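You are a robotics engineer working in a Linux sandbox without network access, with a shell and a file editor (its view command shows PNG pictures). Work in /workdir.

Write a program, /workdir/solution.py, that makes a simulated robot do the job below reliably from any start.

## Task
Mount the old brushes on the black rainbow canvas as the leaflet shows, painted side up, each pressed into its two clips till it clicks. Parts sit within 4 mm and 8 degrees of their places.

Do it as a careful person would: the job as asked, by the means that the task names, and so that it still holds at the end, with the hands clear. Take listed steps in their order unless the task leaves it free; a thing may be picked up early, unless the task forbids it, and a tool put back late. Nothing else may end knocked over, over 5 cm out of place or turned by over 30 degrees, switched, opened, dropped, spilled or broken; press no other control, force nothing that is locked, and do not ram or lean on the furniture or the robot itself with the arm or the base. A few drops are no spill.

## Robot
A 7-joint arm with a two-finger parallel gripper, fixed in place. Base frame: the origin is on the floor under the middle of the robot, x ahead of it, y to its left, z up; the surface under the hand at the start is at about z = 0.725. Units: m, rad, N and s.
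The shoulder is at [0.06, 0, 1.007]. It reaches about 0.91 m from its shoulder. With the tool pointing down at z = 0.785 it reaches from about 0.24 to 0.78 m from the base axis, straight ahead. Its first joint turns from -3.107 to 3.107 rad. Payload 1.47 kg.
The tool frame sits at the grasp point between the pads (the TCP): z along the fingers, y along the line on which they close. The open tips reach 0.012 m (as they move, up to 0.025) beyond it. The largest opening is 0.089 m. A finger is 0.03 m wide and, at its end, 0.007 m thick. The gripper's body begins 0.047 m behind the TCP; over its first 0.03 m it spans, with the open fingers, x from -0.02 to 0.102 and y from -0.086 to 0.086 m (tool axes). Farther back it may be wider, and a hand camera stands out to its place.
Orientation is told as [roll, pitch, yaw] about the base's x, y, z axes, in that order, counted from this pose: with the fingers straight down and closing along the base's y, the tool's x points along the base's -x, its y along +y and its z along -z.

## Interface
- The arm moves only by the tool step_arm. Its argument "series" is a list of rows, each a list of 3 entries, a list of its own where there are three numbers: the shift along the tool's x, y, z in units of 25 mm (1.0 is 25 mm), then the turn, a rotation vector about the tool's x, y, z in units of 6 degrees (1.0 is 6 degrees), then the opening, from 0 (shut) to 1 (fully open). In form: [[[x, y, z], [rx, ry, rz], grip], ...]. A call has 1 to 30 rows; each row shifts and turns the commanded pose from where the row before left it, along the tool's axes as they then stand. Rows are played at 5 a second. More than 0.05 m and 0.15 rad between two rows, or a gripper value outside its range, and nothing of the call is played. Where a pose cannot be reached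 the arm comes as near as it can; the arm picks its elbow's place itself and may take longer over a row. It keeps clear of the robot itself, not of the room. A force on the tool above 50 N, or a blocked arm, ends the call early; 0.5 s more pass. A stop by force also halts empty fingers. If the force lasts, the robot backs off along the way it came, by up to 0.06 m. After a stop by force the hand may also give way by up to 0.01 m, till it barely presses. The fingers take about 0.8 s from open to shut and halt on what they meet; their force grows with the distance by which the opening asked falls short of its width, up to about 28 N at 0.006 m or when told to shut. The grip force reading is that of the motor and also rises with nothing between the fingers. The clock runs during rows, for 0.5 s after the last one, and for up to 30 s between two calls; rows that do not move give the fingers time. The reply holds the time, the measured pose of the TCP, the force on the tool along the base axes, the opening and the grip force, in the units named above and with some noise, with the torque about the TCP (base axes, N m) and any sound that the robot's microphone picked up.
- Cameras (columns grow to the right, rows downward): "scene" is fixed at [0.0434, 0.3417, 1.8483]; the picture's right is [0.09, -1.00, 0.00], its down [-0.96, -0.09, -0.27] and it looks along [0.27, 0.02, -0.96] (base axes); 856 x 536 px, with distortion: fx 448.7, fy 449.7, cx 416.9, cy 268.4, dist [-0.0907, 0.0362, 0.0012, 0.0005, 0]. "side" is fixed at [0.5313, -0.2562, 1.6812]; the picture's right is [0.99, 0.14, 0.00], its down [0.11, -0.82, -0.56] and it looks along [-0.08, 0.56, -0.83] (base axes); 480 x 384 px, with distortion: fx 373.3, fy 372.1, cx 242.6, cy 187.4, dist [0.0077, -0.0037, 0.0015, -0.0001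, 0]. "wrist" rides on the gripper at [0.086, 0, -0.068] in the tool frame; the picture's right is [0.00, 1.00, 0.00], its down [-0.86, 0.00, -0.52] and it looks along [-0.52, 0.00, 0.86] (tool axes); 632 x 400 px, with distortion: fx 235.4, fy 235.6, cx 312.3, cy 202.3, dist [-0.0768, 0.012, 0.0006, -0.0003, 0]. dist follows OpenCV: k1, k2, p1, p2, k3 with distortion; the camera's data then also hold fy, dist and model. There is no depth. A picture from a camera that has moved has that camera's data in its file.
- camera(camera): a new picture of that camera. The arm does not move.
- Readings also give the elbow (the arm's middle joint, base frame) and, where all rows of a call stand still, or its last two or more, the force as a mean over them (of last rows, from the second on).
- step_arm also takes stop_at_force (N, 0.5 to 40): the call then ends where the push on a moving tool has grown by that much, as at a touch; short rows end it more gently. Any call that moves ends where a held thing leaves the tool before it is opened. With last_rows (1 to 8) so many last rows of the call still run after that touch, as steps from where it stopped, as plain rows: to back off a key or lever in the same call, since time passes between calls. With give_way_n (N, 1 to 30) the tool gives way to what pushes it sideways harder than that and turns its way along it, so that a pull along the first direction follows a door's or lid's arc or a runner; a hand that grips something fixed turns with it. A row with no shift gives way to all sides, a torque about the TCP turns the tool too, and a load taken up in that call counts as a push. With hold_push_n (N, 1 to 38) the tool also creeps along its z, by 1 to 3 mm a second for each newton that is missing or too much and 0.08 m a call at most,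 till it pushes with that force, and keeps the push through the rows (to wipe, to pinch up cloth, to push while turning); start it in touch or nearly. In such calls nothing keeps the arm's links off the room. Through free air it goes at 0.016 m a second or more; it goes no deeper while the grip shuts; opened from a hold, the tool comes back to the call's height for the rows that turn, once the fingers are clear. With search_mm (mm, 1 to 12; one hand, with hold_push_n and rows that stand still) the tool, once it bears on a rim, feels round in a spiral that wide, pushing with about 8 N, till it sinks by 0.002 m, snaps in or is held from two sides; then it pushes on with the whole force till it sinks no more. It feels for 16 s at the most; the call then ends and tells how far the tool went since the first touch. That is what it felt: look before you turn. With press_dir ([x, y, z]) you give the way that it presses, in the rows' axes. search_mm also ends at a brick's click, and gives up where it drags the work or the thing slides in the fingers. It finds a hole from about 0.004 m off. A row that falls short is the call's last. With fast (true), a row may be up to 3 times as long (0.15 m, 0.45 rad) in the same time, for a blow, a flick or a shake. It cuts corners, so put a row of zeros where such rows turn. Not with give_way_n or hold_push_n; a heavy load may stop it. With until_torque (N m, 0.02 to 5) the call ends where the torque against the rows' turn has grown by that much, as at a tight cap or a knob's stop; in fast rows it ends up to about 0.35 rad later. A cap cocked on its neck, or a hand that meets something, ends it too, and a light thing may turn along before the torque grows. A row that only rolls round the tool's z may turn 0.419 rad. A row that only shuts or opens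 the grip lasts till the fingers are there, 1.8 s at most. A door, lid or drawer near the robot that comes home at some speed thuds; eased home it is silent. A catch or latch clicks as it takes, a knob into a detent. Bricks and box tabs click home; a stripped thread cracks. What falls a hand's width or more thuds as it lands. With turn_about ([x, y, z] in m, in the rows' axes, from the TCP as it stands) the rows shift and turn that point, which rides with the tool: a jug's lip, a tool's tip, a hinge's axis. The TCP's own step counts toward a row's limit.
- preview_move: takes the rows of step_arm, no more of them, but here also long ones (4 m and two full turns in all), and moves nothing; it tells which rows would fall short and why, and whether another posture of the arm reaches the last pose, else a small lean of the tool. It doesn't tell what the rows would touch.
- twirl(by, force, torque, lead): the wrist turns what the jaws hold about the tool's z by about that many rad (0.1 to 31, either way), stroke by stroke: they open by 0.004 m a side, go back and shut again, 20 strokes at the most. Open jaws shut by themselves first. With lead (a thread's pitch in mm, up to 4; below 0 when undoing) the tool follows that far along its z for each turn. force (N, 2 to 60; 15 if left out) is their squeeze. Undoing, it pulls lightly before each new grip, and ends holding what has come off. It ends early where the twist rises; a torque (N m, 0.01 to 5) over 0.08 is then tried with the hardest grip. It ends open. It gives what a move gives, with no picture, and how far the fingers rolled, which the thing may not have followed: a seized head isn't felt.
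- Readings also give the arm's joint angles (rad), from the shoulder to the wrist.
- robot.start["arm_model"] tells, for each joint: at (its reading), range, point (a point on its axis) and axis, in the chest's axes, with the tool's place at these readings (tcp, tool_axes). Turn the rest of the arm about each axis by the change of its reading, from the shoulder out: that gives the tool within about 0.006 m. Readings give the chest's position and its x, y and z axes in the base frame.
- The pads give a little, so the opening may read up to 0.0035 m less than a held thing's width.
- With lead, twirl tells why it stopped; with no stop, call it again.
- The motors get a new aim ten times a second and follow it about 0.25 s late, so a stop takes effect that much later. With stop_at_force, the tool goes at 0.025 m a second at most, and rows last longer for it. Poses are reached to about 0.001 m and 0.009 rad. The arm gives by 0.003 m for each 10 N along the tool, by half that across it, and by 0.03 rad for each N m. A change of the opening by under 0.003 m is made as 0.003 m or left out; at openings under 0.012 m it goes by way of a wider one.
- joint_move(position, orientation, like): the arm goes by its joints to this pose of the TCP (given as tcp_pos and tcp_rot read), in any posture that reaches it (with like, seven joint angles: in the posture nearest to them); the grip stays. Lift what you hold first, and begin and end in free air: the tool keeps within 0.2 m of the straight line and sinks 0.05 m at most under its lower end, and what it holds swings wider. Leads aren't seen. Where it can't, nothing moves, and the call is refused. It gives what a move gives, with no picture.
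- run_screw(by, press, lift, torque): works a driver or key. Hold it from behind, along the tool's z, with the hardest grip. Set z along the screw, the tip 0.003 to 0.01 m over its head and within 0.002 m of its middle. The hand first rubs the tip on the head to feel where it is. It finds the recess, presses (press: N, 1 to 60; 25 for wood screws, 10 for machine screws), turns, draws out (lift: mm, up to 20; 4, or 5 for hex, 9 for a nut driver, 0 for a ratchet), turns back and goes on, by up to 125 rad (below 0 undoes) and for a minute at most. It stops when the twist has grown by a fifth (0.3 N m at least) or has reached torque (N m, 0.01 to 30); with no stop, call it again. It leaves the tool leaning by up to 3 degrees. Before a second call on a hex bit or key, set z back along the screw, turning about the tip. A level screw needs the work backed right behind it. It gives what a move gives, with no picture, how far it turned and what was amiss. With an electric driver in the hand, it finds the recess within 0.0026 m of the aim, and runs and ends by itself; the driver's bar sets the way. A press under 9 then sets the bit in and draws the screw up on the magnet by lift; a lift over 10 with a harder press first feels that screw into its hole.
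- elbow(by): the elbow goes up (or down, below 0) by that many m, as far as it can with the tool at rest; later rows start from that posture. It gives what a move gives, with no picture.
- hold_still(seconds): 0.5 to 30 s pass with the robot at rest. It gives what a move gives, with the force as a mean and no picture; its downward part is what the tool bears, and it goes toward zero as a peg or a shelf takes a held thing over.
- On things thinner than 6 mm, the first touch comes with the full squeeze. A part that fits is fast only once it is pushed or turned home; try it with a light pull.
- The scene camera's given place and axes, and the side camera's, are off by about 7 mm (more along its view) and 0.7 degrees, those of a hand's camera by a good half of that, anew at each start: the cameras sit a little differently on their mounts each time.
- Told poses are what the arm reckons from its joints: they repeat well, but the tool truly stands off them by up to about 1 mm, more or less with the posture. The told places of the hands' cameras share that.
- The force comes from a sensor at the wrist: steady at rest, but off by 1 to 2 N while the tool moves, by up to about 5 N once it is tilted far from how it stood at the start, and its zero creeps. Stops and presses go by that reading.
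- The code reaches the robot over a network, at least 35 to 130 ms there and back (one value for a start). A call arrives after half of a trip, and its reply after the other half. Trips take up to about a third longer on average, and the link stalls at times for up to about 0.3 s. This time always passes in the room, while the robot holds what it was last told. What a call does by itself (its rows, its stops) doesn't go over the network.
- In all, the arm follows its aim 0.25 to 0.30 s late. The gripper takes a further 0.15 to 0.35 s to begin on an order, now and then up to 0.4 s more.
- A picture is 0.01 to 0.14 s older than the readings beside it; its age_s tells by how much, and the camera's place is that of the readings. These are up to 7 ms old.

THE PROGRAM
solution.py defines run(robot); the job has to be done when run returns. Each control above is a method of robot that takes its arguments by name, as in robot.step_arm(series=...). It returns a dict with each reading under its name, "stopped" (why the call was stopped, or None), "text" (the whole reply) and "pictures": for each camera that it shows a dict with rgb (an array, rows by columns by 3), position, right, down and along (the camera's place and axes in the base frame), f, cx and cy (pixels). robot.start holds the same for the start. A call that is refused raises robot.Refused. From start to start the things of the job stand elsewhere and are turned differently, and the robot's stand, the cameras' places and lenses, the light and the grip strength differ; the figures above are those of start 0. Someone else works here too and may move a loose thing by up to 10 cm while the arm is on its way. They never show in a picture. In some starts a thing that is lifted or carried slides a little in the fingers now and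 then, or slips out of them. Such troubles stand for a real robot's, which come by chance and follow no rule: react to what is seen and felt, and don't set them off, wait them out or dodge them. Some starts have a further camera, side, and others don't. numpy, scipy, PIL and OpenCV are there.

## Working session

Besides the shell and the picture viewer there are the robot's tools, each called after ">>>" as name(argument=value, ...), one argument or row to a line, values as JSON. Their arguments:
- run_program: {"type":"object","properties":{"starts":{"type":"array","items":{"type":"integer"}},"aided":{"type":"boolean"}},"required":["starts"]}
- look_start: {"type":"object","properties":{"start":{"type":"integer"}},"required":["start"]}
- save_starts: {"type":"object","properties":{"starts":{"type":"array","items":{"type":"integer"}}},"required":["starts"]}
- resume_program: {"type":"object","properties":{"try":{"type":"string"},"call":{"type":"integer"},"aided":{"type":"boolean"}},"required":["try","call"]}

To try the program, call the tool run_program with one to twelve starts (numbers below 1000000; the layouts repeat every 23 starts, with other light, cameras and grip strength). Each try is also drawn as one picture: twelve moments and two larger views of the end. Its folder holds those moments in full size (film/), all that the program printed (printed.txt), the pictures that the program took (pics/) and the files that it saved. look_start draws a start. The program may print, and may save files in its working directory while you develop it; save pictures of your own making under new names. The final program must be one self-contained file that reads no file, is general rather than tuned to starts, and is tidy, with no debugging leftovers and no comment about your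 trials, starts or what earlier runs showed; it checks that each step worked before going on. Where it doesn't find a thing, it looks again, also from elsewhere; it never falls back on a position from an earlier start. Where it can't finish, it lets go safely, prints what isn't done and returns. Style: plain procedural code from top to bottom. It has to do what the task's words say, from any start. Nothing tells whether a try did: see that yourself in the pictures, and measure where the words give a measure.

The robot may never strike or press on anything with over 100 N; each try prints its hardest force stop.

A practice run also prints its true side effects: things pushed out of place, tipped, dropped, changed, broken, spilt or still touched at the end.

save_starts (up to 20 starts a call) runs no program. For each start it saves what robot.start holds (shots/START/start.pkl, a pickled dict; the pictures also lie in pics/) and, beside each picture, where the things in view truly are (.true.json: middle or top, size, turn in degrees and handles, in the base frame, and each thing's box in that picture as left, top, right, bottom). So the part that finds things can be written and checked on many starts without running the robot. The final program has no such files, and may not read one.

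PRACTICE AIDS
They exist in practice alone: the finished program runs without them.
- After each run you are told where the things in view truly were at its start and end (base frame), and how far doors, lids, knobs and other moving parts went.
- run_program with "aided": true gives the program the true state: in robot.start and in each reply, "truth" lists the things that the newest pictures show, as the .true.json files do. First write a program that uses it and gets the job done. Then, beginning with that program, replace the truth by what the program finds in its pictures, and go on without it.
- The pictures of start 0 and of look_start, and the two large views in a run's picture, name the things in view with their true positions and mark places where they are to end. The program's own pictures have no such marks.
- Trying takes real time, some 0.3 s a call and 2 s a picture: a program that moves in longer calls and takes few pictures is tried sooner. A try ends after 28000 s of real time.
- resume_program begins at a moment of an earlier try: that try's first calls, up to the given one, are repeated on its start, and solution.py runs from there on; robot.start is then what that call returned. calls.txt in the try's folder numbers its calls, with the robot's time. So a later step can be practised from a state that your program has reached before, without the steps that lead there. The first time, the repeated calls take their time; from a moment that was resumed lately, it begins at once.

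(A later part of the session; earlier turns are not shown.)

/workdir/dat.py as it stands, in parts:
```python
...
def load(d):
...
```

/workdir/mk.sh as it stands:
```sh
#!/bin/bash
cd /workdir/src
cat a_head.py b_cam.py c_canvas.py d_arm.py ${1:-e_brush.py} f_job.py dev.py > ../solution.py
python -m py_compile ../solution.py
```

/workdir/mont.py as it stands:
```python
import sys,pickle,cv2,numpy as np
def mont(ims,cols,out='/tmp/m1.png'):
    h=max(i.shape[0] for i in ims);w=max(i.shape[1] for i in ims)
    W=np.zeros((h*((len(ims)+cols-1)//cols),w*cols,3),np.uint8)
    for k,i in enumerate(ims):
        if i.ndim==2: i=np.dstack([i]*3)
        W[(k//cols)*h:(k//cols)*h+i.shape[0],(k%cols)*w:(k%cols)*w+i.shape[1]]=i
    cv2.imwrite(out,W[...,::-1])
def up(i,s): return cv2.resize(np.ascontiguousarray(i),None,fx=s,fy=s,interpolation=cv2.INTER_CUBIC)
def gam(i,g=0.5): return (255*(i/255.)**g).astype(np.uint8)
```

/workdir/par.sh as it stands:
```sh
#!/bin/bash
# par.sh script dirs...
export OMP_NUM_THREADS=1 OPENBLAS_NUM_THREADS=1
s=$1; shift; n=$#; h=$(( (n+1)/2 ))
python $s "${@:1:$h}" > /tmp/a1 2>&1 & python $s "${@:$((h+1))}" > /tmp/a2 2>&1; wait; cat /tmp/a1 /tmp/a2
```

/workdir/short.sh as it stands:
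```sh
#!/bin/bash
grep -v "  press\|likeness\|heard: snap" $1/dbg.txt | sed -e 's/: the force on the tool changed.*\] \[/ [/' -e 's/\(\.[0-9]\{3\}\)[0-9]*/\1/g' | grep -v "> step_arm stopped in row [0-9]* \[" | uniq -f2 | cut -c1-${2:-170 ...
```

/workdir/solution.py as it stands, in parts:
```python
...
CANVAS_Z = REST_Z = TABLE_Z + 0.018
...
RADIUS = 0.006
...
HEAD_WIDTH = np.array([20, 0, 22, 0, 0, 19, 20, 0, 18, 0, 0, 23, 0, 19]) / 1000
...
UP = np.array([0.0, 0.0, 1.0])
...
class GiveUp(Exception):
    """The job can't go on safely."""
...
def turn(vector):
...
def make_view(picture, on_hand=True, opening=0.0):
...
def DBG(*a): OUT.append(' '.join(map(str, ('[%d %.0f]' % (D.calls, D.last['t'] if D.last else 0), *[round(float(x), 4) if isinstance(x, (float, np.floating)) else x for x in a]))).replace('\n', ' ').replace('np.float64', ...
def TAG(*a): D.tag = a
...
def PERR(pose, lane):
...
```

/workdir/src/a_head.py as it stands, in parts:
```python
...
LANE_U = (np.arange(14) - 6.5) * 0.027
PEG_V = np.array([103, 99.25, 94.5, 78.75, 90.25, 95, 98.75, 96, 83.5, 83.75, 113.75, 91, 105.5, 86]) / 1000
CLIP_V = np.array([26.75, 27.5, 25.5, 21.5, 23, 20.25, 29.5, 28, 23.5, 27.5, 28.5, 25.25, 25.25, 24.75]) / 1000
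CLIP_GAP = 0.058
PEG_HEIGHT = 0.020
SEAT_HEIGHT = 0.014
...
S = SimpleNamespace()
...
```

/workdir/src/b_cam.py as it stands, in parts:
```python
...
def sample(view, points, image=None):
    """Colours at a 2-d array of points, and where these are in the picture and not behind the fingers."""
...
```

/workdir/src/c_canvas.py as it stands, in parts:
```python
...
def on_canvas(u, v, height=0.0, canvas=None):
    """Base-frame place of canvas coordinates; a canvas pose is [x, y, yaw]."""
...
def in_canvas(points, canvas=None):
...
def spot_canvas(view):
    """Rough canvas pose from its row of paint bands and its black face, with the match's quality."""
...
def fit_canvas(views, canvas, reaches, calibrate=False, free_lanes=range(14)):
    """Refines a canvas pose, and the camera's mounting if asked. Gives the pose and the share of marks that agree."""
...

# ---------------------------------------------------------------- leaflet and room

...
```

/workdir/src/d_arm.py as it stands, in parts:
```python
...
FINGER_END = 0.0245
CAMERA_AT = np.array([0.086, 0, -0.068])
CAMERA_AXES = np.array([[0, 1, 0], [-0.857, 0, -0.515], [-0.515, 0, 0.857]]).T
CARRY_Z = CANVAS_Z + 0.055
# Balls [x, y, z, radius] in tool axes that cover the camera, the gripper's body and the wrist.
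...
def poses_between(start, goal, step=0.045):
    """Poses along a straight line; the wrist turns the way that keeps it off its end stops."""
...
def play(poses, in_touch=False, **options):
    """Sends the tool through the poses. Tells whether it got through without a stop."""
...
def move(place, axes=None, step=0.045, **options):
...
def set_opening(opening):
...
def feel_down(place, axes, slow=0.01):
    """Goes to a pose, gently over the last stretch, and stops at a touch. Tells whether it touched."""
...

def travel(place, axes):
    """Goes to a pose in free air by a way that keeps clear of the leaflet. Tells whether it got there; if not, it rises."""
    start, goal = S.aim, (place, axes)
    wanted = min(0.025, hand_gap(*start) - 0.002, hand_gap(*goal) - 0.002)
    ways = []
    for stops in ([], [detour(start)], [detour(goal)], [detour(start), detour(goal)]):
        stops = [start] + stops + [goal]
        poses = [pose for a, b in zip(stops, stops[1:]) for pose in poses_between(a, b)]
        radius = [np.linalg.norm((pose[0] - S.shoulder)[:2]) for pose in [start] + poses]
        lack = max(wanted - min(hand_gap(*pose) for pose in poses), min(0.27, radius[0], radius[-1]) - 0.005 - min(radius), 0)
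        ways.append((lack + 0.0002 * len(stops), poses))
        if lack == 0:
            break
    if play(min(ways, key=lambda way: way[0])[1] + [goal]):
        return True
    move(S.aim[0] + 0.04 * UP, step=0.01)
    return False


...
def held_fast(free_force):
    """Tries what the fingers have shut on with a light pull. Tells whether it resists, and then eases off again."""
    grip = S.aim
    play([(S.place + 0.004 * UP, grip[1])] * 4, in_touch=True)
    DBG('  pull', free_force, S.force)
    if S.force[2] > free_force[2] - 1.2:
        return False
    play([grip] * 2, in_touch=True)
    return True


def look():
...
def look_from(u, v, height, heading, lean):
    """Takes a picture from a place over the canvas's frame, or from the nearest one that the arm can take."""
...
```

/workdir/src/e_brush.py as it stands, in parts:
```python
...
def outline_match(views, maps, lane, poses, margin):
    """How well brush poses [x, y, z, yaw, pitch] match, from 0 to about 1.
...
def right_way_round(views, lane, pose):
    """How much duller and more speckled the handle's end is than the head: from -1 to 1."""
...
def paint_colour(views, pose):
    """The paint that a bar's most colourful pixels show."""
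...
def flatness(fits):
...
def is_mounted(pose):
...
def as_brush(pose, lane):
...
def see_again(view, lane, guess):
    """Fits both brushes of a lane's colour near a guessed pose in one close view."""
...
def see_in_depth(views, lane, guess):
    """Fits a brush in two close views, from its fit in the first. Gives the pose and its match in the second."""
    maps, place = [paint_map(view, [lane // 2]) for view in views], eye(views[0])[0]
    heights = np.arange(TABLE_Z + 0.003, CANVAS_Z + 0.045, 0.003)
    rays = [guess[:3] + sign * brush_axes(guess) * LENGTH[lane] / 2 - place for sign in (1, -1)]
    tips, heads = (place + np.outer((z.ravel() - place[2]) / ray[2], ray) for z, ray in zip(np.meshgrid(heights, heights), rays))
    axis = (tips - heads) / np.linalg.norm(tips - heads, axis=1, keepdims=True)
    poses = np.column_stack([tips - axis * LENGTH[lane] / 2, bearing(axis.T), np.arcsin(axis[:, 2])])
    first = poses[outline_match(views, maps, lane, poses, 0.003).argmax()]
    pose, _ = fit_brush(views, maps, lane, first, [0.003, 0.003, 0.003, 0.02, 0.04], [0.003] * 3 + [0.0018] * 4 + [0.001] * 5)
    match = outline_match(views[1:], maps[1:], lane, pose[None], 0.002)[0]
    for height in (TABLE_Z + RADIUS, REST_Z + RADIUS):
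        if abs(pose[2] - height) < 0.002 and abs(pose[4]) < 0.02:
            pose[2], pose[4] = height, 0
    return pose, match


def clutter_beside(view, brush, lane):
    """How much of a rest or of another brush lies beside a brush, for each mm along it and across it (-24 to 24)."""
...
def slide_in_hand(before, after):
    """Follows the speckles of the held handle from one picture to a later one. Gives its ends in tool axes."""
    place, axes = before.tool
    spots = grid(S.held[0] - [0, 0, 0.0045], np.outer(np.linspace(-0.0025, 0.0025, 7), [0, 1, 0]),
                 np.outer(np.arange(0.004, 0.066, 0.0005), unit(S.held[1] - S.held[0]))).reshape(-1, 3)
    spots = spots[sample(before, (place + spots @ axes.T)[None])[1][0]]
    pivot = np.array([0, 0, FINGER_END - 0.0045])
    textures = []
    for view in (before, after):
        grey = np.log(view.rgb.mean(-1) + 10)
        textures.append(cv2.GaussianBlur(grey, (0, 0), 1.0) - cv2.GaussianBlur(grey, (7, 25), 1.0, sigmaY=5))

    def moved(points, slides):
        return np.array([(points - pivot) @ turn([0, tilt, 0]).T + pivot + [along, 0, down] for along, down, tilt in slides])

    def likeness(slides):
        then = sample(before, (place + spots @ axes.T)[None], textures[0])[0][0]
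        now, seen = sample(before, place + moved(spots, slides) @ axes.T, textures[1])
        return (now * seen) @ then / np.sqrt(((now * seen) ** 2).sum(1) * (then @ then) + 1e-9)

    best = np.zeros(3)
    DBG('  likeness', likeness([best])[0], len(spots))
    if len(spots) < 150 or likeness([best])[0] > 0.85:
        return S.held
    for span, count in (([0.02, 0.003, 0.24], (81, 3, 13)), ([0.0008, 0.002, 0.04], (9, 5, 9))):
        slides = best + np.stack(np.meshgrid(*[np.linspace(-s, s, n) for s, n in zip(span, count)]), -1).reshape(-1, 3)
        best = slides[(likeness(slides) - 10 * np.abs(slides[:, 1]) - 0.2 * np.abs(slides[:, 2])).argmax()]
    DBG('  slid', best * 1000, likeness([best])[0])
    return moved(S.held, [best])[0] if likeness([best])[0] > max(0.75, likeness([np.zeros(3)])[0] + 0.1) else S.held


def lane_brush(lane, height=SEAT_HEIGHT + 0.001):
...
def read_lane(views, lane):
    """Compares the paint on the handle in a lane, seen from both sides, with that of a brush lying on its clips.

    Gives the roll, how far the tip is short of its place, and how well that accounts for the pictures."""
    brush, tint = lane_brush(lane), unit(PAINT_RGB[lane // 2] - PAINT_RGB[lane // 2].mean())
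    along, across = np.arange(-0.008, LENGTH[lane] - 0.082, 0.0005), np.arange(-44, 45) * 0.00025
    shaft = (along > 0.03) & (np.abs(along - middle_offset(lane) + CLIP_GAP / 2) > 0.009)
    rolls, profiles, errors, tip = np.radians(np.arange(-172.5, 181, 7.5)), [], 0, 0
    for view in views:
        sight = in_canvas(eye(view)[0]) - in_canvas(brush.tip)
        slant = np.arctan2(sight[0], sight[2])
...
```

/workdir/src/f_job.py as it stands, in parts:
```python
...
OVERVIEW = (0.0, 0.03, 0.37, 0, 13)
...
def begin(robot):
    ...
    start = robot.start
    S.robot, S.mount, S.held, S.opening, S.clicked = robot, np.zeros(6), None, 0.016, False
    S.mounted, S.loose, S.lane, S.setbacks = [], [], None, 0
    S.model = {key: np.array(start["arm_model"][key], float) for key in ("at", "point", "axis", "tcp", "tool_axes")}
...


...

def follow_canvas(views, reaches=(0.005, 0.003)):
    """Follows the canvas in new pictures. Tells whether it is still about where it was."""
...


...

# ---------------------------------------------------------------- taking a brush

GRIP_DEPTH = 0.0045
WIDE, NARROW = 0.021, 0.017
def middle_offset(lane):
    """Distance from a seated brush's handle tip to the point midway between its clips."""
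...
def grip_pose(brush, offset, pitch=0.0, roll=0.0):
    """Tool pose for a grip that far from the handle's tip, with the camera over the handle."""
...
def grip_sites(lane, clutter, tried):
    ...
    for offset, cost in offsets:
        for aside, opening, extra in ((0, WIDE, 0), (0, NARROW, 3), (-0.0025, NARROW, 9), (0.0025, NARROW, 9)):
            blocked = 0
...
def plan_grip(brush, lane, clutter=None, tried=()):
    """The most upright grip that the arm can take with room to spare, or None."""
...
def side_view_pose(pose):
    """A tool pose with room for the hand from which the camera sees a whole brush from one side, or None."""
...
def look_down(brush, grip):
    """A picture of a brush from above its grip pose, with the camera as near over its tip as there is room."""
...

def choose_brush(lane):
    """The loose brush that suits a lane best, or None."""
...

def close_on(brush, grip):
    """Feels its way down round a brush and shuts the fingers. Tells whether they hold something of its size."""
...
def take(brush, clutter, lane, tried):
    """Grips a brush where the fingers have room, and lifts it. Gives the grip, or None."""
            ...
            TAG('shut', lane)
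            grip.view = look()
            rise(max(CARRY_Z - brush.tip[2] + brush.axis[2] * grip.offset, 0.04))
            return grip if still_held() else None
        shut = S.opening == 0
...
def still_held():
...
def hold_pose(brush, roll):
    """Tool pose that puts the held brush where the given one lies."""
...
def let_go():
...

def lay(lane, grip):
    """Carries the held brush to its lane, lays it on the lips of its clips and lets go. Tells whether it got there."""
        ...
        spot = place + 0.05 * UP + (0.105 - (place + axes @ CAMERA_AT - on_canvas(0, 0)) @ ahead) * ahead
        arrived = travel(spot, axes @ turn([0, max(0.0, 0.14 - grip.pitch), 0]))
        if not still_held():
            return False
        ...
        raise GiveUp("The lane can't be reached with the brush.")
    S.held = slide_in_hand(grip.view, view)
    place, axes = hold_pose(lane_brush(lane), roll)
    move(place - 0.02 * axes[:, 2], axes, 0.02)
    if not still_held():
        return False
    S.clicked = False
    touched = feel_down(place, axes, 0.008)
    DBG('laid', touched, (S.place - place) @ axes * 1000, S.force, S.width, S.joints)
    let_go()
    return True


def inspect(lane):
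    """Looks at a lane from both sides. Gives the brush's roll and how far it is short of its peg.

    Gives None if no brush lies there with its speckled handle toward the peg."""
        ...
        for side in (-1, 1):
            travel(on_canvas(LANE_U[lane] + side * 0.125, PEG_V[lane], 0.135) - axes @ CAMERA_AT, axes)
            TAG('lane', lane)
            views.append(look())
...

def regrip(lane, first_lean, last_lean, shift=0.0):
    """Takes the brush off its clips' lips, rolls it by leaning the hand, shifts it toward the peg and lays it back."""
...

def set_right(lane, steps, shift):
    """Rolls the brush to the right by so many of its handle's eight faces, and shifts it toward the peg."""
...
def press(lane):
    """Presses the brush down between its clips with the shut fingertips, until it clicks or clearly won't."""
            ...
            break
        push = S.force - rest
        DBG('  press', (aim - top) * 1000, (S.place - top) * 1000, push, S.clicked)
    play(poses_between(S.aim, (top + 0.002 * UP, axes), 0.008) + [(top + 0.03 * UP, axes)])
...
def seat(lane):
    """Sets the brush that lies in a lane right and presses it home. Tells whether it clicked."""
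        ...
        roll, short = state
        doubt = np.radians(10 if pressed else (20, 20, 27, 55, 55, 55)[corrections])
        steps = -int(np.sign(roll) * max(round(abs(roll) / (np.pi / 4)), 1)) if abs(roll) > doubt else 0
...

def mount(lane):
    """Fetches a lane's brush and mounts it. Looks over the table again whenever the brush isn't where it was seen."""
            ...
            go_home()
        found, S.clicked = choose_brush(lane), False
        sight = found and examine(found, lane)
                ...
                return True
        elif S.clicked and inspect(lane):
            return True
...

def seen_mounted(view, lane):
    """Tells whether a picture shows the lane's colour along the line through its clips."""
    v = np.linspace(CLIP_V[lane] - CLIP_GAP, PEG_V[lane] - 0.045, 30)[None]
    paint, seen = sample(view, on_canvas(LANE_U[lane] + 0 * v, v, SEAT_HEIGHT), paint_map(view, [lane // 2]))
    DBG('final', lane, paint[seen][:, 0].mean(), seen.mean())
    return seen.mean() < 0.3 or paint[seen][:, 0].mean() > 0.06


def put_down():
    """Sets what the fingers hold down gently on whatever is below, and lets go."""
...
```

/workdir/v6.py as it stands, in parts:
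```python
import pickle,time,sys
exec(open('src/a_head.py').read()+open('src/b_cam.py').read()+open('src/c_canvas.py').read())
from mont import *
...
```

```bash
cd /workdir && cat > v43.py <<'EOF'
from dat import *
def pegs(view,canvas):
    ring=np.arange(8)*np.pi/4
    du,dv=np.append(0.001*np.cos(ring),0.0045*np.cos(ring)),np.append(0.001*np.sin(ring),0.0045*np.sin(ring))
    rgb,seen=sample(view,on_canvas(LANE_U[:,None]+du,PEG_V[:,None]+dv,PEG_HEIGHT,canvas))
    light=np.log(rgb.min(-1)+10);seen=seen.all(1)
    return (np.percentile(light[:,:8],75,axis=1)-np.median(light[:,8:],1))[seen]
for d in sys.argv[1:]:
    L=load(d);R={}
    for i,e in enumerate(L[:-1]):
        if e['tag'][0] in('lane','carry','end') and (i%3==0 or e['tag'][0]=='end'):
            nx=L[i+1] if e['tag'][0]!='lane' or L[i+1]['tag'][0]!='lane' else L[i+2]
            c=nx['canvas'];a=pegs(e['view'],c)
            sh=[(pegs(e['view'],np.append(on_canvas(0.027*k,0,canvas=c)[:2],c[2]))>0.2).mean() for k in(-5,-4,-3,-2,-1,1,2,3,4,5)]
            R.setdefault(e['tag'][0],[]).append([(a>0.2).mean(),np.nanmax(sh),np.median(a),len(a)])
    print(d[5:],*[f'{k}: true min {np.min(r,0)[0]:.2f} alias max {np.max(r,0)[1]:.2f} med {np.min(r,0)[2]:.2f} n {np.min(r,0)[3]:.0f};' for k,r in sorted(R.items())])
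    e=[e for e in L if e['tag'][0]=='end']
    if e:
        out=[]
        for x,c in((e[-1],e[-1]['canvas']),(L[1],L[10]['canvas'])):
            S.canvas=c;r=[]
            for lane in range(14):
                u,v=np.meshgrid(LANE_U[lane]+np.array([-0.003,0,0.003]),np.linspace(CLIP_V[lane]-CLIP_GAP,PEG_V[lane]-0.045,30))
                black=np.median(sample(x['view'],on_canvas(u,0*v+0.121))[0].max(-1))
                r.append(np.median(sample(x['view'],on_canvas(u,v,SEAT_HEIGHT))[0].max(-1).min(1))/black)
            out.append(r)
        print('   full min %.2f empty max %.2f'%(min(out[0]),max(out[1])))
EOF
./par.sh v43.py runs/017_start{20,23,26,27,28,29,31,32} runs/016_start{39,42} 2>&1 | grep -v Warn
```

```text
  sh=[(pegs(e['view'],np.append(on_canvas(0.027*k,0,canvas=c)[:2],c[2]))>0.2).mean() for k in(-5,-4,-3,-2,-1,1,2,3,4,5)]
  ret = ret.dtype.type(ret / rcount)
017_start20 carry: true min 0.79 alias max 0.62 med 0.61 n 12; lane: true min 0.90 alias max 0.50 med 0.57 n 2;
   full min 2.05 empty max 1.07
017_start23 carry: true min 0.88 alias max 0.57 med 0.65 n 8; lane: true min 0.90 alias max 1.00 med 0.60 n 2;
   full min 1.99 empty max 1.08
017_start26 carry: true min 0.92 alias max 0.40 med 0.59 n 13; lane: true min 0.85 alias max 0.62 med 0.49 n 3;
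   full min 2.09 empty max 1.09
017_start27 end: true min 1.00 alias max 0.43 med 0.71 n 14; lane: true min 0.80 alias max 0.67 med 0.47 n 2;
   full min 1.91 empty max 1.07
017_start28 lane: true min 0.73 alias max 0.50 med 0.43 n 2;
   full min 1.90 empty max 1.15
  sh=[(pegs(e['view'],np.append(on_canvas(0.027*k,0,canvas=c)[:2],c[2]))>0.2).mean() for k in(-5,-4,-3,-2,-1,1,2,3,4,5)]
  ret = ret.dtype.type(ret / rcount)
017_start29 lane: true min 0.90 alias max 0.62 med 0.55 n 2;
   full min 2.03 empty max 1.07
017_start31 lane: true min 0.67 alias max 1.00 med 0.33 n 1;
   full min 2.05 empty max 1.04
017_start32 carry: true min 0.92 alias max 0.29 med 0.48 n 12; end: true min 1.00 alias max 0.43 med 0.58 n 14; lane: true min 0.50 alias max 0.60 med 0.29 n 2;
   full min 1.81 empty max 1.05
016_start39 carry: true min 0.90 alias max 0.56 med 0.51 n 10; lane: true min 0.80 alias max 0.75 med 0.53 n 1;
   full min 1.82 empty max 1.11
016_start42 carry: true min 0.82 alias max 0.62 med 0.48 n 8; lane: true min 1.00 alias max 1.00 med 0.35 n 1;
   full min 2.00 empty max 1.09
```

```bash
cd /workdir && for s in 27 32; do ./short.sh runs/017_start$s 140 | awk '/final/{f=1} f' | grep -v "final\|track\|loose\|leaflet" | head -14; done; cat runs/017_start{20,23,26,28,29,31}/dbg.txt | grep "pull" | sed 's/[][]/ /g' | awk '{printf "%.1f ", $9-$6}'
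```

```text
[400 549] LANE 0 True
[400 549] LANE 1 True
[400 549] LANE 2 True
[400 549] LANE 3 True
[416 581]   > joint_move None [] [0.578, -0.333, 0.019, 2.138, 0.01, 1.339, -0.009]
[418 583] side 0.704 -0.180 0.013 err [ 5.8 -3.8  2.6] z0.759 p-0.2 t0
[420 585] hover 0.613 err [ 1.8 -1.8  0.2] z0.757 p0.3 t0 0.865
[420 585] grip (offset=(0.082), aside=0, opening=0.021, blocked=(0.168), cost=(5.283), pitch=(0.0), roll=(0.0))
[422 588] down short 11.870 low 39.495 err [  0.45    0.198 -11.87 ] [-0.2  0.2  0.9] [ 0.665  0.276  0.091  2.269 -0.044  0.59   0.058]
[424 590] grip (offset=(0.039), aside=0, opening=0.021, blocked=(0.057), cost=(17.962), pitch=(0.0), roll=(0.0))
[426 594] down short 3.543 low 31.395 err [-0.382  0.239 -3.543] [-0.2 -0.3  0.4] [ 0.663  0.403  0.091  2.101 -0.061  0.632  0.066]
[428 596] grip (offset=(0.098), aside=0, opening=0.021, blocked=(0.210), cost=(28.516), pitch=(0.0), roll=(0.0))
[430 600] down short 4.258 low 31.785 err [ 0.115  0.12  -4.258] [ 0.  -0.1  0.3] [ 0.651  0.255  0.105  2.33  -0.056  0.555  0.07 ]
[432 602] grip (offset=(0.015), aside=0, opening=0.021, blocked=(0.021), cost=(32.284), pitch=(0.0), roll=(0.0))
[500 734] LANE 0 True
[500 734] LANE 1 True
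[500 734] LANE 2 True
[500 734] LANE 3 True
[516 761] side 0.754 -0.025 0.029 err [-0.1 -0.2  1.7] z0.758 p0.1 t0
[518 764] hover 0.638 err [ 0.5 -0.2  1.9] z0.758 p-0.1 t0 0.954
[518 764] grip (offset=(0.082), aside=0, opening=0.021, blocked=(0.206), cost=(10.315), pitch=(0.0), roll=(0.0))
[520 767] down short 9.402 low 38.747 err [ 0.431  0.792 -9.402] [-0.3 -0.2  0.6] [-0.271  0.063  0.127  2.569 -0.009  0.511 -0.138]
[522 769] grip (offset=(0.039), aside=0, opening=0.021, blocked=(0.035), cost=(17.962), pitch=(0.0), roll=(0.0))
[524 773] down short 0.845 low 30.117 err [ 0.341  0.199 -0.845] [-0.6 -0.6  0.3] [-0.248  0.199  0.122  2.417 -0.056  0.527 -0.084]
[525 775] shut 0.012 [-0.1  1.  -0.2] [ 0.342 -0.201 -0.745]
[526 776]   pull [-0.5 -0.2  0.2] [-0.3 -1.1 -8.2]
[545 806] side 0.736 -0.014 0.013 err [-0.1 -0.8  2.9] z0.759 p0.4 t0
[547 808] hover 0.626 err [-1.   0.1  1.1] z0.758 p0.1 t0 0.929
0.2 0.0 0.1 -0.6 0.1 0.2 -0.2 0.2 -0.3 -0.2 -0.3 0.0 -0.2 0.1 -0.2 -0.2 
```

```bash
cd /workdir && cp -r src src_017 && python - <<'EOF'
def rep(a,b):
    global s
    assert s.count(a)==1,(s.count(a),a)
    s=s.replace(a,b)
def cut(a,b=None): return s[s.index(a):s.index(b) if b else None]

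p='src/c_canvas.py'; s=open(p).read()
rep('''# ---------------------------------------------------------------- leaflet and room''','''def pegs_seen(views, canvas):
    """The share of the pegs in view whose bright caps are where a canvas pose puts them."""
    angle, radius, found = np.arange(16) * np.pi / 4, np.repeat([0.001, 0.0045], 8), []
    points = on_canvas(LANE_U[:, None] + radius * np.cos(angle), PEG_V[:, None] + radius * np.sin(angle), PEG_HEIGHT, canvas)
    for view in views:
        rgb, seen = sample(view, points)
        light = np.log(rgb.min(-1) + 10)[seen.all(1)]
        found += [np.percentile(row[:8], 75) - np.median(row[8:]) > 0.17 for row in light]
    return np.mean(found or [0.0])


# ---------------------------------------------------------------- leaflet and room''')
open(p,'w').write(s)

p='src/d_arm.py'; s=open(p).read()
rep("CARRY_Z = CANVAS_Z + 0.055","CARRY_Z = CANVAS_Z + 0.085")
rep('''def travel(place, axes):
    """Goes to a pose in free air by a way that keeps clear of the leaflet. Tells whether it got there; if not, it rises."""
    start, goal = S.aim, (place, axes)
''','''def travel(place, axes, above=0.0):
    """Goes to a pose by a way that keeps clear of the leaflet and, between its ends, above a given height.

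    Tells whether it got there; if not, it rises."""
    start, goal = [(spot + max(above - spot[2], 0) * UP, turned) for spot, turned in (S.aim, (place, axes))]
''')
rep('''    if play(min(ways, key=lambda way: way[0])[1] + [goal]):
''','''    up = poses_between(S.aim, start, 0.025) if above > S.aim[0][2] else []
    if play(up + min(ways, key=lambda way: way[0])[1] + poses_between(goal, (place, axes), 0.025) + [(place, axes)] * (above > place[2])):
''')
rep("if S.force[2] > free_force[2] - 1.2:","if S.force[2] > free_force[2] - 2.5:")
open(p,'w').write(s)

p='src/e_brush.py'; s=open(p).read()
rep('''    """Fits a brush in two close views, from its fit in the first. Gives the pose and its match in the second."""''',
    '''    """Fits a brush in two close views, from its fit in the first. Gives the pose and its match."""''')
rep('''    match = outline_match(views[1:], maps[1:], lane, pose[None], 0.002)[0]
''','''    match = outline_match(views, maps, lane, pose[None], 0.002)[0]
    match = min(match, outline_match(views[1:], maps[1:], lane, pose[None], 0.002)[0] + 0.15)
''')
rep('''Gives its ends in tool axes."""
    place, axes = before.tool''','''

    Gives its ends in tool axes, or None if it has slid too far to tell."""
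    place, axes = before.tool''')
s=s.replace("to a later one. \n\n","to a later one.\n\n")
rep('''    DBG('  likeness', likeness([best])[0], len(spots))
    if len(spots) < 150 or likeness([best])[0] > 0.85:
        return S.held
''','''    unmoved = likeness([best])[0] if len(spots) > 150 else 1.0
    DBG('  likeness', unmoved, len(spots))
    if unmoved > 0.85:
        return S.held
''')
rep('''    return moved(S.held, [best])[0] if likeness([best])[0] > max(0.75, likeness([np.zeros(3)])[0] + 0.1) else S.held
''','''    if likeness([best])[0] < 0.42:
        return None
    return moved(S.held, [best])[0] if likeness([best])[0] > unmoved + 0.15 else S.held
''')
rep("np.radians(np.arange(-172.5, 181, 7.5))","np.radians(np.arange(-177.5, 181, 2.5))")
open(p,'w').write(s)

p='src/f_job.py'; s=open(p).read()
rep("S.mounted, S.loose, S.lane, S.setbacks = [], [], None, 0","S.mounted, S.loose, S.lane, S.setbacks, S.widths = [], [], None, 0, [2 * RADIUS]")
rep(cut("def follow_canvas","# ---------------------------------------------------------------- taking a brush"),'''def follow_canvas(views):
    """Follows the canvas in new pictures. Tells whether it is still about where it was."""
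    free = [lane for lane in range(14) if lane not in S.mounted and lane != S.lane]
    canvas, share = fit_canvas(views, S.canvas, (0.005, 0.003), free_lanes=free)
    DBG('track', (canvas - S.canvas) * 1000, pegs_seen(views, canvas), share)
    if share < 0.5 or pegs_seen(views, canvas) < 0.65:
        return False
    S.canvas = canvas
    return True


def overview_canvas():
    """Takes a picture from high up and finds the canvas in it anew, if need be from elsewhere. Gives the picture."""
    S.opening, last = 0.016 if S.held is None else 0.0, S.canvas
    for aside in (0.0, -0.1, 0.1):
        view = look_from(OVERVIEW[0] + aside, *OVERVIEW[1:])
        if follow_canvas([view]):
            return view
        S.canvas = fit_canvas([view], spot_canvas(view)[0], [0.024, 0.016, 0.01, 0.007])[0]
        if follow_canvas([view]) and np.all(np.abs(in_canvas(on_canvas(0, 0), S.room)) < 0.2):
            return view
        S.canvas = last
    raise GiveUp("The canvas is no longer to be found on the table.")


''')
rep("((0, WIDE, 0), (0, NARROW, 3),","((0, WIDE, 6 * len(tried)), (0, NARROW, 3),")
rep(cut("def choose_brush","def close_on"),'''def suits(lane, flat):
    """Turns how flat a head looks into how well it suits a lane."""
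    return flat if HEAD_WIDTH[lane] else -flat


def examine(found, lane, least_match):
    """Looks at a found brush from its side and from above.

    Gives its place and the clutter beside it, or None if it isn't there, or isn't the brush for this lane."""
    spot, last_of_colour = side_view_pose(found.fits[lane][0]), lane ^ 1 in S.mounted
    if spot is None:
        return None
    S.opening = 0.0
    travel(*spot)
    TAG('side', lane)
    side = look()
    fits = see_again(side, lane, found.fits[lane][0])
    pose, match = max(fits.values(), key=lambda fit: fit[1])
    DBG('side', match, flatness(fits), found.flatness, PERR(fits[lane][0], lane))
    if match < least_match - 0.1 or paint_colour([side], pose) != lane // 2:
        return None
    found.fits, found.flatness = fits, flatness(fits)
    grip = plan_grip(as_brush(fits[lane][0], lane), lane)
    if grip is None or (suits(lane, found.flatness) < -0.07 and not last_of_colour):
        return None
    TAG('hover', lane)
    views = [side, look_down(as_brush(fits[lane][0], lane), grip)]
    fits = {kind: see_in_depth(views, kind, fit[0]) for kind, fit in fits.items()}
    found.flatness, (pose, match) = flatness(fits), fits[lane]
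    DBG('hover', match, found.flatness, PERR(pose, lane), right_way_round(views, lane, pose))
    if right_way_round(views, lane, pose) < -0.1:
        pose, match = see_in_depth(views, lane, pose * [1, 1, 1, 1, -1] + [0, 0, 0, np.pi, 0])
    if match < least_match or is_mounted(pose) or (suits(lane, found.flatness) < 0.012 and not last_of_colour):
        return None
    return as_brush(pose, lane), clutter_beside(views[1], as_brush(pose, lane), lane)


def seek(lane, least_match):
    """Examines the loose brushes of a lane's colour, the likeliest first. Gives the first that suits, or None."""
    same = [brush for brush in S.loose if brush.colour == lane // 2]
    for found in sorted(same, key=lambda brush: -suits(lane, brush.flatness) - min(brush.match, 0.5))[:3]:
        sight = examine(found, lane, least_match)
        if sight:
            S.loose = [brush for brush in S.loose if brush is not found]
            return sight
    return None


''')
rep('''            grip.view = look()
''','''            grip.view = look()
            S.widths += [S.width] * (abs(S.width - 2 * RADIUS) < 0.0006)
''')
rep('''def lay(lane, grip):''','''def put_back(grip):
    """Lays a brush that has slid in the fingers back where it was taken."""
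    place, axes = grip.view.tool
    travel(place - 0.06 * axes[:, 2], axes, CARRY_Z + 0.04)
    for _ in range(3):
        if not feel_down(place, axes, 0.002):
            break
    let_go()


def lower(place, axes):
    """Lowers the held brush onto the lips of its clips. Gives how far above them something stopped it."""
    near = place - 0.0025 * axes[:, 2]
    for _ in range(2):
        if not feel_down(near, axes, 0.004):
            play([(place, axes)] * 2, in_touch=True)
            break
    DBG('laid', _, (S.place - place) @ axes * 1000, S.force, S.width, S.joints)
    return (place - S.place) @ axes[:, 2]


def lay(lane, grip):''')
rep('''        arrived = travel(spot, axes @ turn([0, max(0.0, 0.14 - grip.pitch), 0]))
''','''        arrived = travel(spot, axes @ turn([0, max(0.0, 0.14 - grip.pitch), 0]), CARRY_Z + FINGER_END - GRIP_DEPTH)
''')
rep(cut("    S.held = slide_in_hand","def inspect"),'''    held = slide_in_hand(grip.view, view)
    if held is not None:
        S.held, S.clicked = held, False
        place, axes = hold_pose(lane_brush(lane), roll)
        move(place - 0.02 * axes[:, 2], axes, 0.02)
        if not still_held():
            return False
        if lower(place, axes) < 0.009:
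            let_go()
            return True
    put_back(grip)
    return False


''')
rep("- axes @ CAMERA_AT, axes)\n            TAG('lane'","- axes @ CAMERA_AT, axes, CANVAS_Z + 0.095)\n            TAG('lane'")
rep(cut("def regrip","def set_right"),'''def lane_grip(lane, lean, lift=0.0, along=0.0):
    return grip_pose(lane_brush(lane, SEAT_HEIGHT + 0.001 + lift), middle_offset(lane) - along, 0.0, lean)


def close_in_lane(lane, lean, along=0.0):
    """Shuts the fingers on the brush that lies in a lane. Gives the force reading from free air, or None if they hold nothing."""
    place, axes = lane_grip(lane, lean, along=along)
    S.opening = 0.0185
    if travel(place - 0.03 * axes[:, 2], axes):
        free_force = S.force
        feel_down(place, axes)
        if (place - S.place) @ axes[:, 2] < 0.003:
            set_opening(0.0)
        DBG('lane grip', lean, along, S.width, (S.place - place) @ axes * 1000)
        if 0.009 < S.width < 0.0145:
            return free_force
    return None


def on_edge(lane):
    """Tells from its width between upright fingers whether the eight-sided handle lies on an edge instead of a face."""
    wider = close_in_lane(lane, 0.0) is not None and S.width > np.median(S.widths) + 0.00055
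    let_go()
    return wider


def regrip(lane, first_lean, last_lean, shift=0.0):
    """Takes the brush off its clips' lips, rolls it by leaning the hand, shifts it toward the peg and lays it back."""
    start = -np.clip(shift, -0.007, 0.007)
    free_force = close_in_lane(lane, first_lean, start)
    if free_force is not None and not S.clicked:
        S.clicked = held_fast(free_force)
    if free_force is not None and not S.clicked:
        DBG('regrip', first_lean, last_lean, shift)
        play([lane_grip(lane, lean, 0.005, start + shift * share) for share, lean in enumerate_path(first_lean, last_lean)])
        lower(*lane_grip(lane, last_lean, 0.0, start + shift))
    let_go()
    return free_force is not None


'''.replace("for share, lean in enumerate_path(first_lean, last_lean)","for share, lean in np.linspace([0, first_lean], [1, last_lean], 7)"))
rep('''        push = S.force - rest
''','''        push, before = S.force - rest, push[2]
        if push[2] < 0.4 * before - 2:
            break
''')
rep(cut("        doubt = np.radians(10","def mount(lane)"),'''        rolled = abs(roll) > np.radians((20, 20, 27, 55, 55, 55)[corrections] - 8 * pressed)
        if rolled or ((pressed or abs(roll) > np.radians(6)) and on_edge(lane)):
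            steps = int(-np.copysign(max(round(abs(roll) / (np.pi / 4)), 1), roll))
        elif pressed or abs(short) > 0.0017 + 0.0007 * corrections:
            steps = 0
        else:
            press(lane)
            presses, pressed = presses + 1, True
            continue
        corrections, pressed = corrections + 1, False
        if not set_right(lane, steps, short if abs(short) > 0.0007 else 0.0):
            return False
    return S.clicked


''')
rep(cut("        found, S.clicked = choose_brush","        elif S.clicked and inspect"),'''        S.clicked = False
        sight = seek(lane, 0.47 - 0.04 * attempt)
        grip = sight and take(*sight, lane, tried)
        if grip:
            tried = []
            if lay(lane, grip) and seat(lane):
                return True
''')
rep(cut("def seen_mounted","def put_down"),'''def seen_mounted(view, lane):
    """Tells whether a picture shows a handle, brighter than the canvas, along the line through a lane's clips."""
    u, v = np.meshgrid(LANE_U[lane] + np.array([-0.003, 0, 0.003]), np.linspace(CLIP_V[lane] - CLIP_GAP, PEG_V[lane] - 0.045, 30))
    handle, margin = (sample(view, points)[0].max(-1) for points in (on_canvas(u, v, SEAT_HEIGHT), on_canvas(u, 0 * v + 0.121)))
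    DBG('final', lane, np.median(handle.min(1)) / np.median(margin))
    return np.median(handle.min(1)) > 1.4 * np.median(margin)


''')
open(p,'w').write(s)
EOF
./mk.sh; sed -n '/^def slide_in_hand/,/^    pivot/p' solution.py; sed -n '/^def mount(/,/^def seen/p' solution.py; python - <<'EOF'
from dat import *
from collections import Counter
C=pickle.load(open('lanes2.pkl','rb'));A=[];B=[]
for c in C:
    S.mount=c['mount'];views=[make_view(p,True,w) for p,w in c['pics']];S.canvas=c['fit']
    r=np.degrees(read_lane(views,c['lane'])[0]).round(1)
    if abs(c['yaw'])<5: (A.append(r) if c['tilt']<4 else B.append((c['tilt'],float(r))))
print(sorted(Counter(map(float,A)).items()),sorted(B))
EOF
```

```text
def slide_in_hand(before, after):
    """Follows the speckles of the held handle from one picture to a later one.

    Gives its ends in tool axes, or None if it has slid too far to tell."""
    place, axes = before.tool
    spots = grid(S.held[0] - [0, 0, 0.0045], np.outer(np.linspace(-0.0025, 0.0025, 7), [0, 1, 0]),
                 np.outer(np.arange(0.004, 0.066, 0.0005), unit(S.held[1] - S.held[0]))).reshape(-1, 3)
    spots = spots[sample(before, (place + spots @ axes.T)[None])[1][0]]
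    pivot = np.array([0, 0, FINGER_END - 0.0045])
def mount(lane):
    """Fetches a lane's brush and mounts it. Looks over the table again whenever the brush isn't where it was seen."""
    S.lane, tried = lane, []
    for attempt in range(5):
        if abs(S.joints[2]) > 0.9:
            go_home()
        S.clicked = False
        sight = seek(lane, 0.47 - 0.04 * attempt)
        grip = sight and take(*sight, lane, tried)
        if grip:
            tried = []
            if lay(lane, grip) and seat(lane):
                return True
        elif S.clicked and inspect(lane):
            return True
        S.setbacks += 1
        if S.setbacks > 16:
            raise GiveUp("Too much has gone wrong to go on safely.")
        TAG('survey', lane)
        list_loose(survey(overview_canvas(), 0.03 * (attempt % 3 - 1) * (attempt > 0)))
    return False


def seen_mounted(view, lane):
[(-17.5, 1), (-12.5, 1), (-7.5, 8), (-5.0, 13), (-2.5, 27), (0.0, 36), (2.5, 14), (5.0, 15), (7.5, 8), (10.0, 2)] [(13, 0.0), (22, 10.0), (24, 20.0), (26, 20.0), (29, 7.5), (45, -47.5), (45, -47.5), (45, -45.0), (45, -42.5), (45, -42.5), (45, -42.5), (45, -42.5), (45, -40.0), (45, -30.0), (45, -27.5), (45, 25.0), (45, 30.0), (45, 30.0), (45, 30.0), (45, 32.5)]
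```

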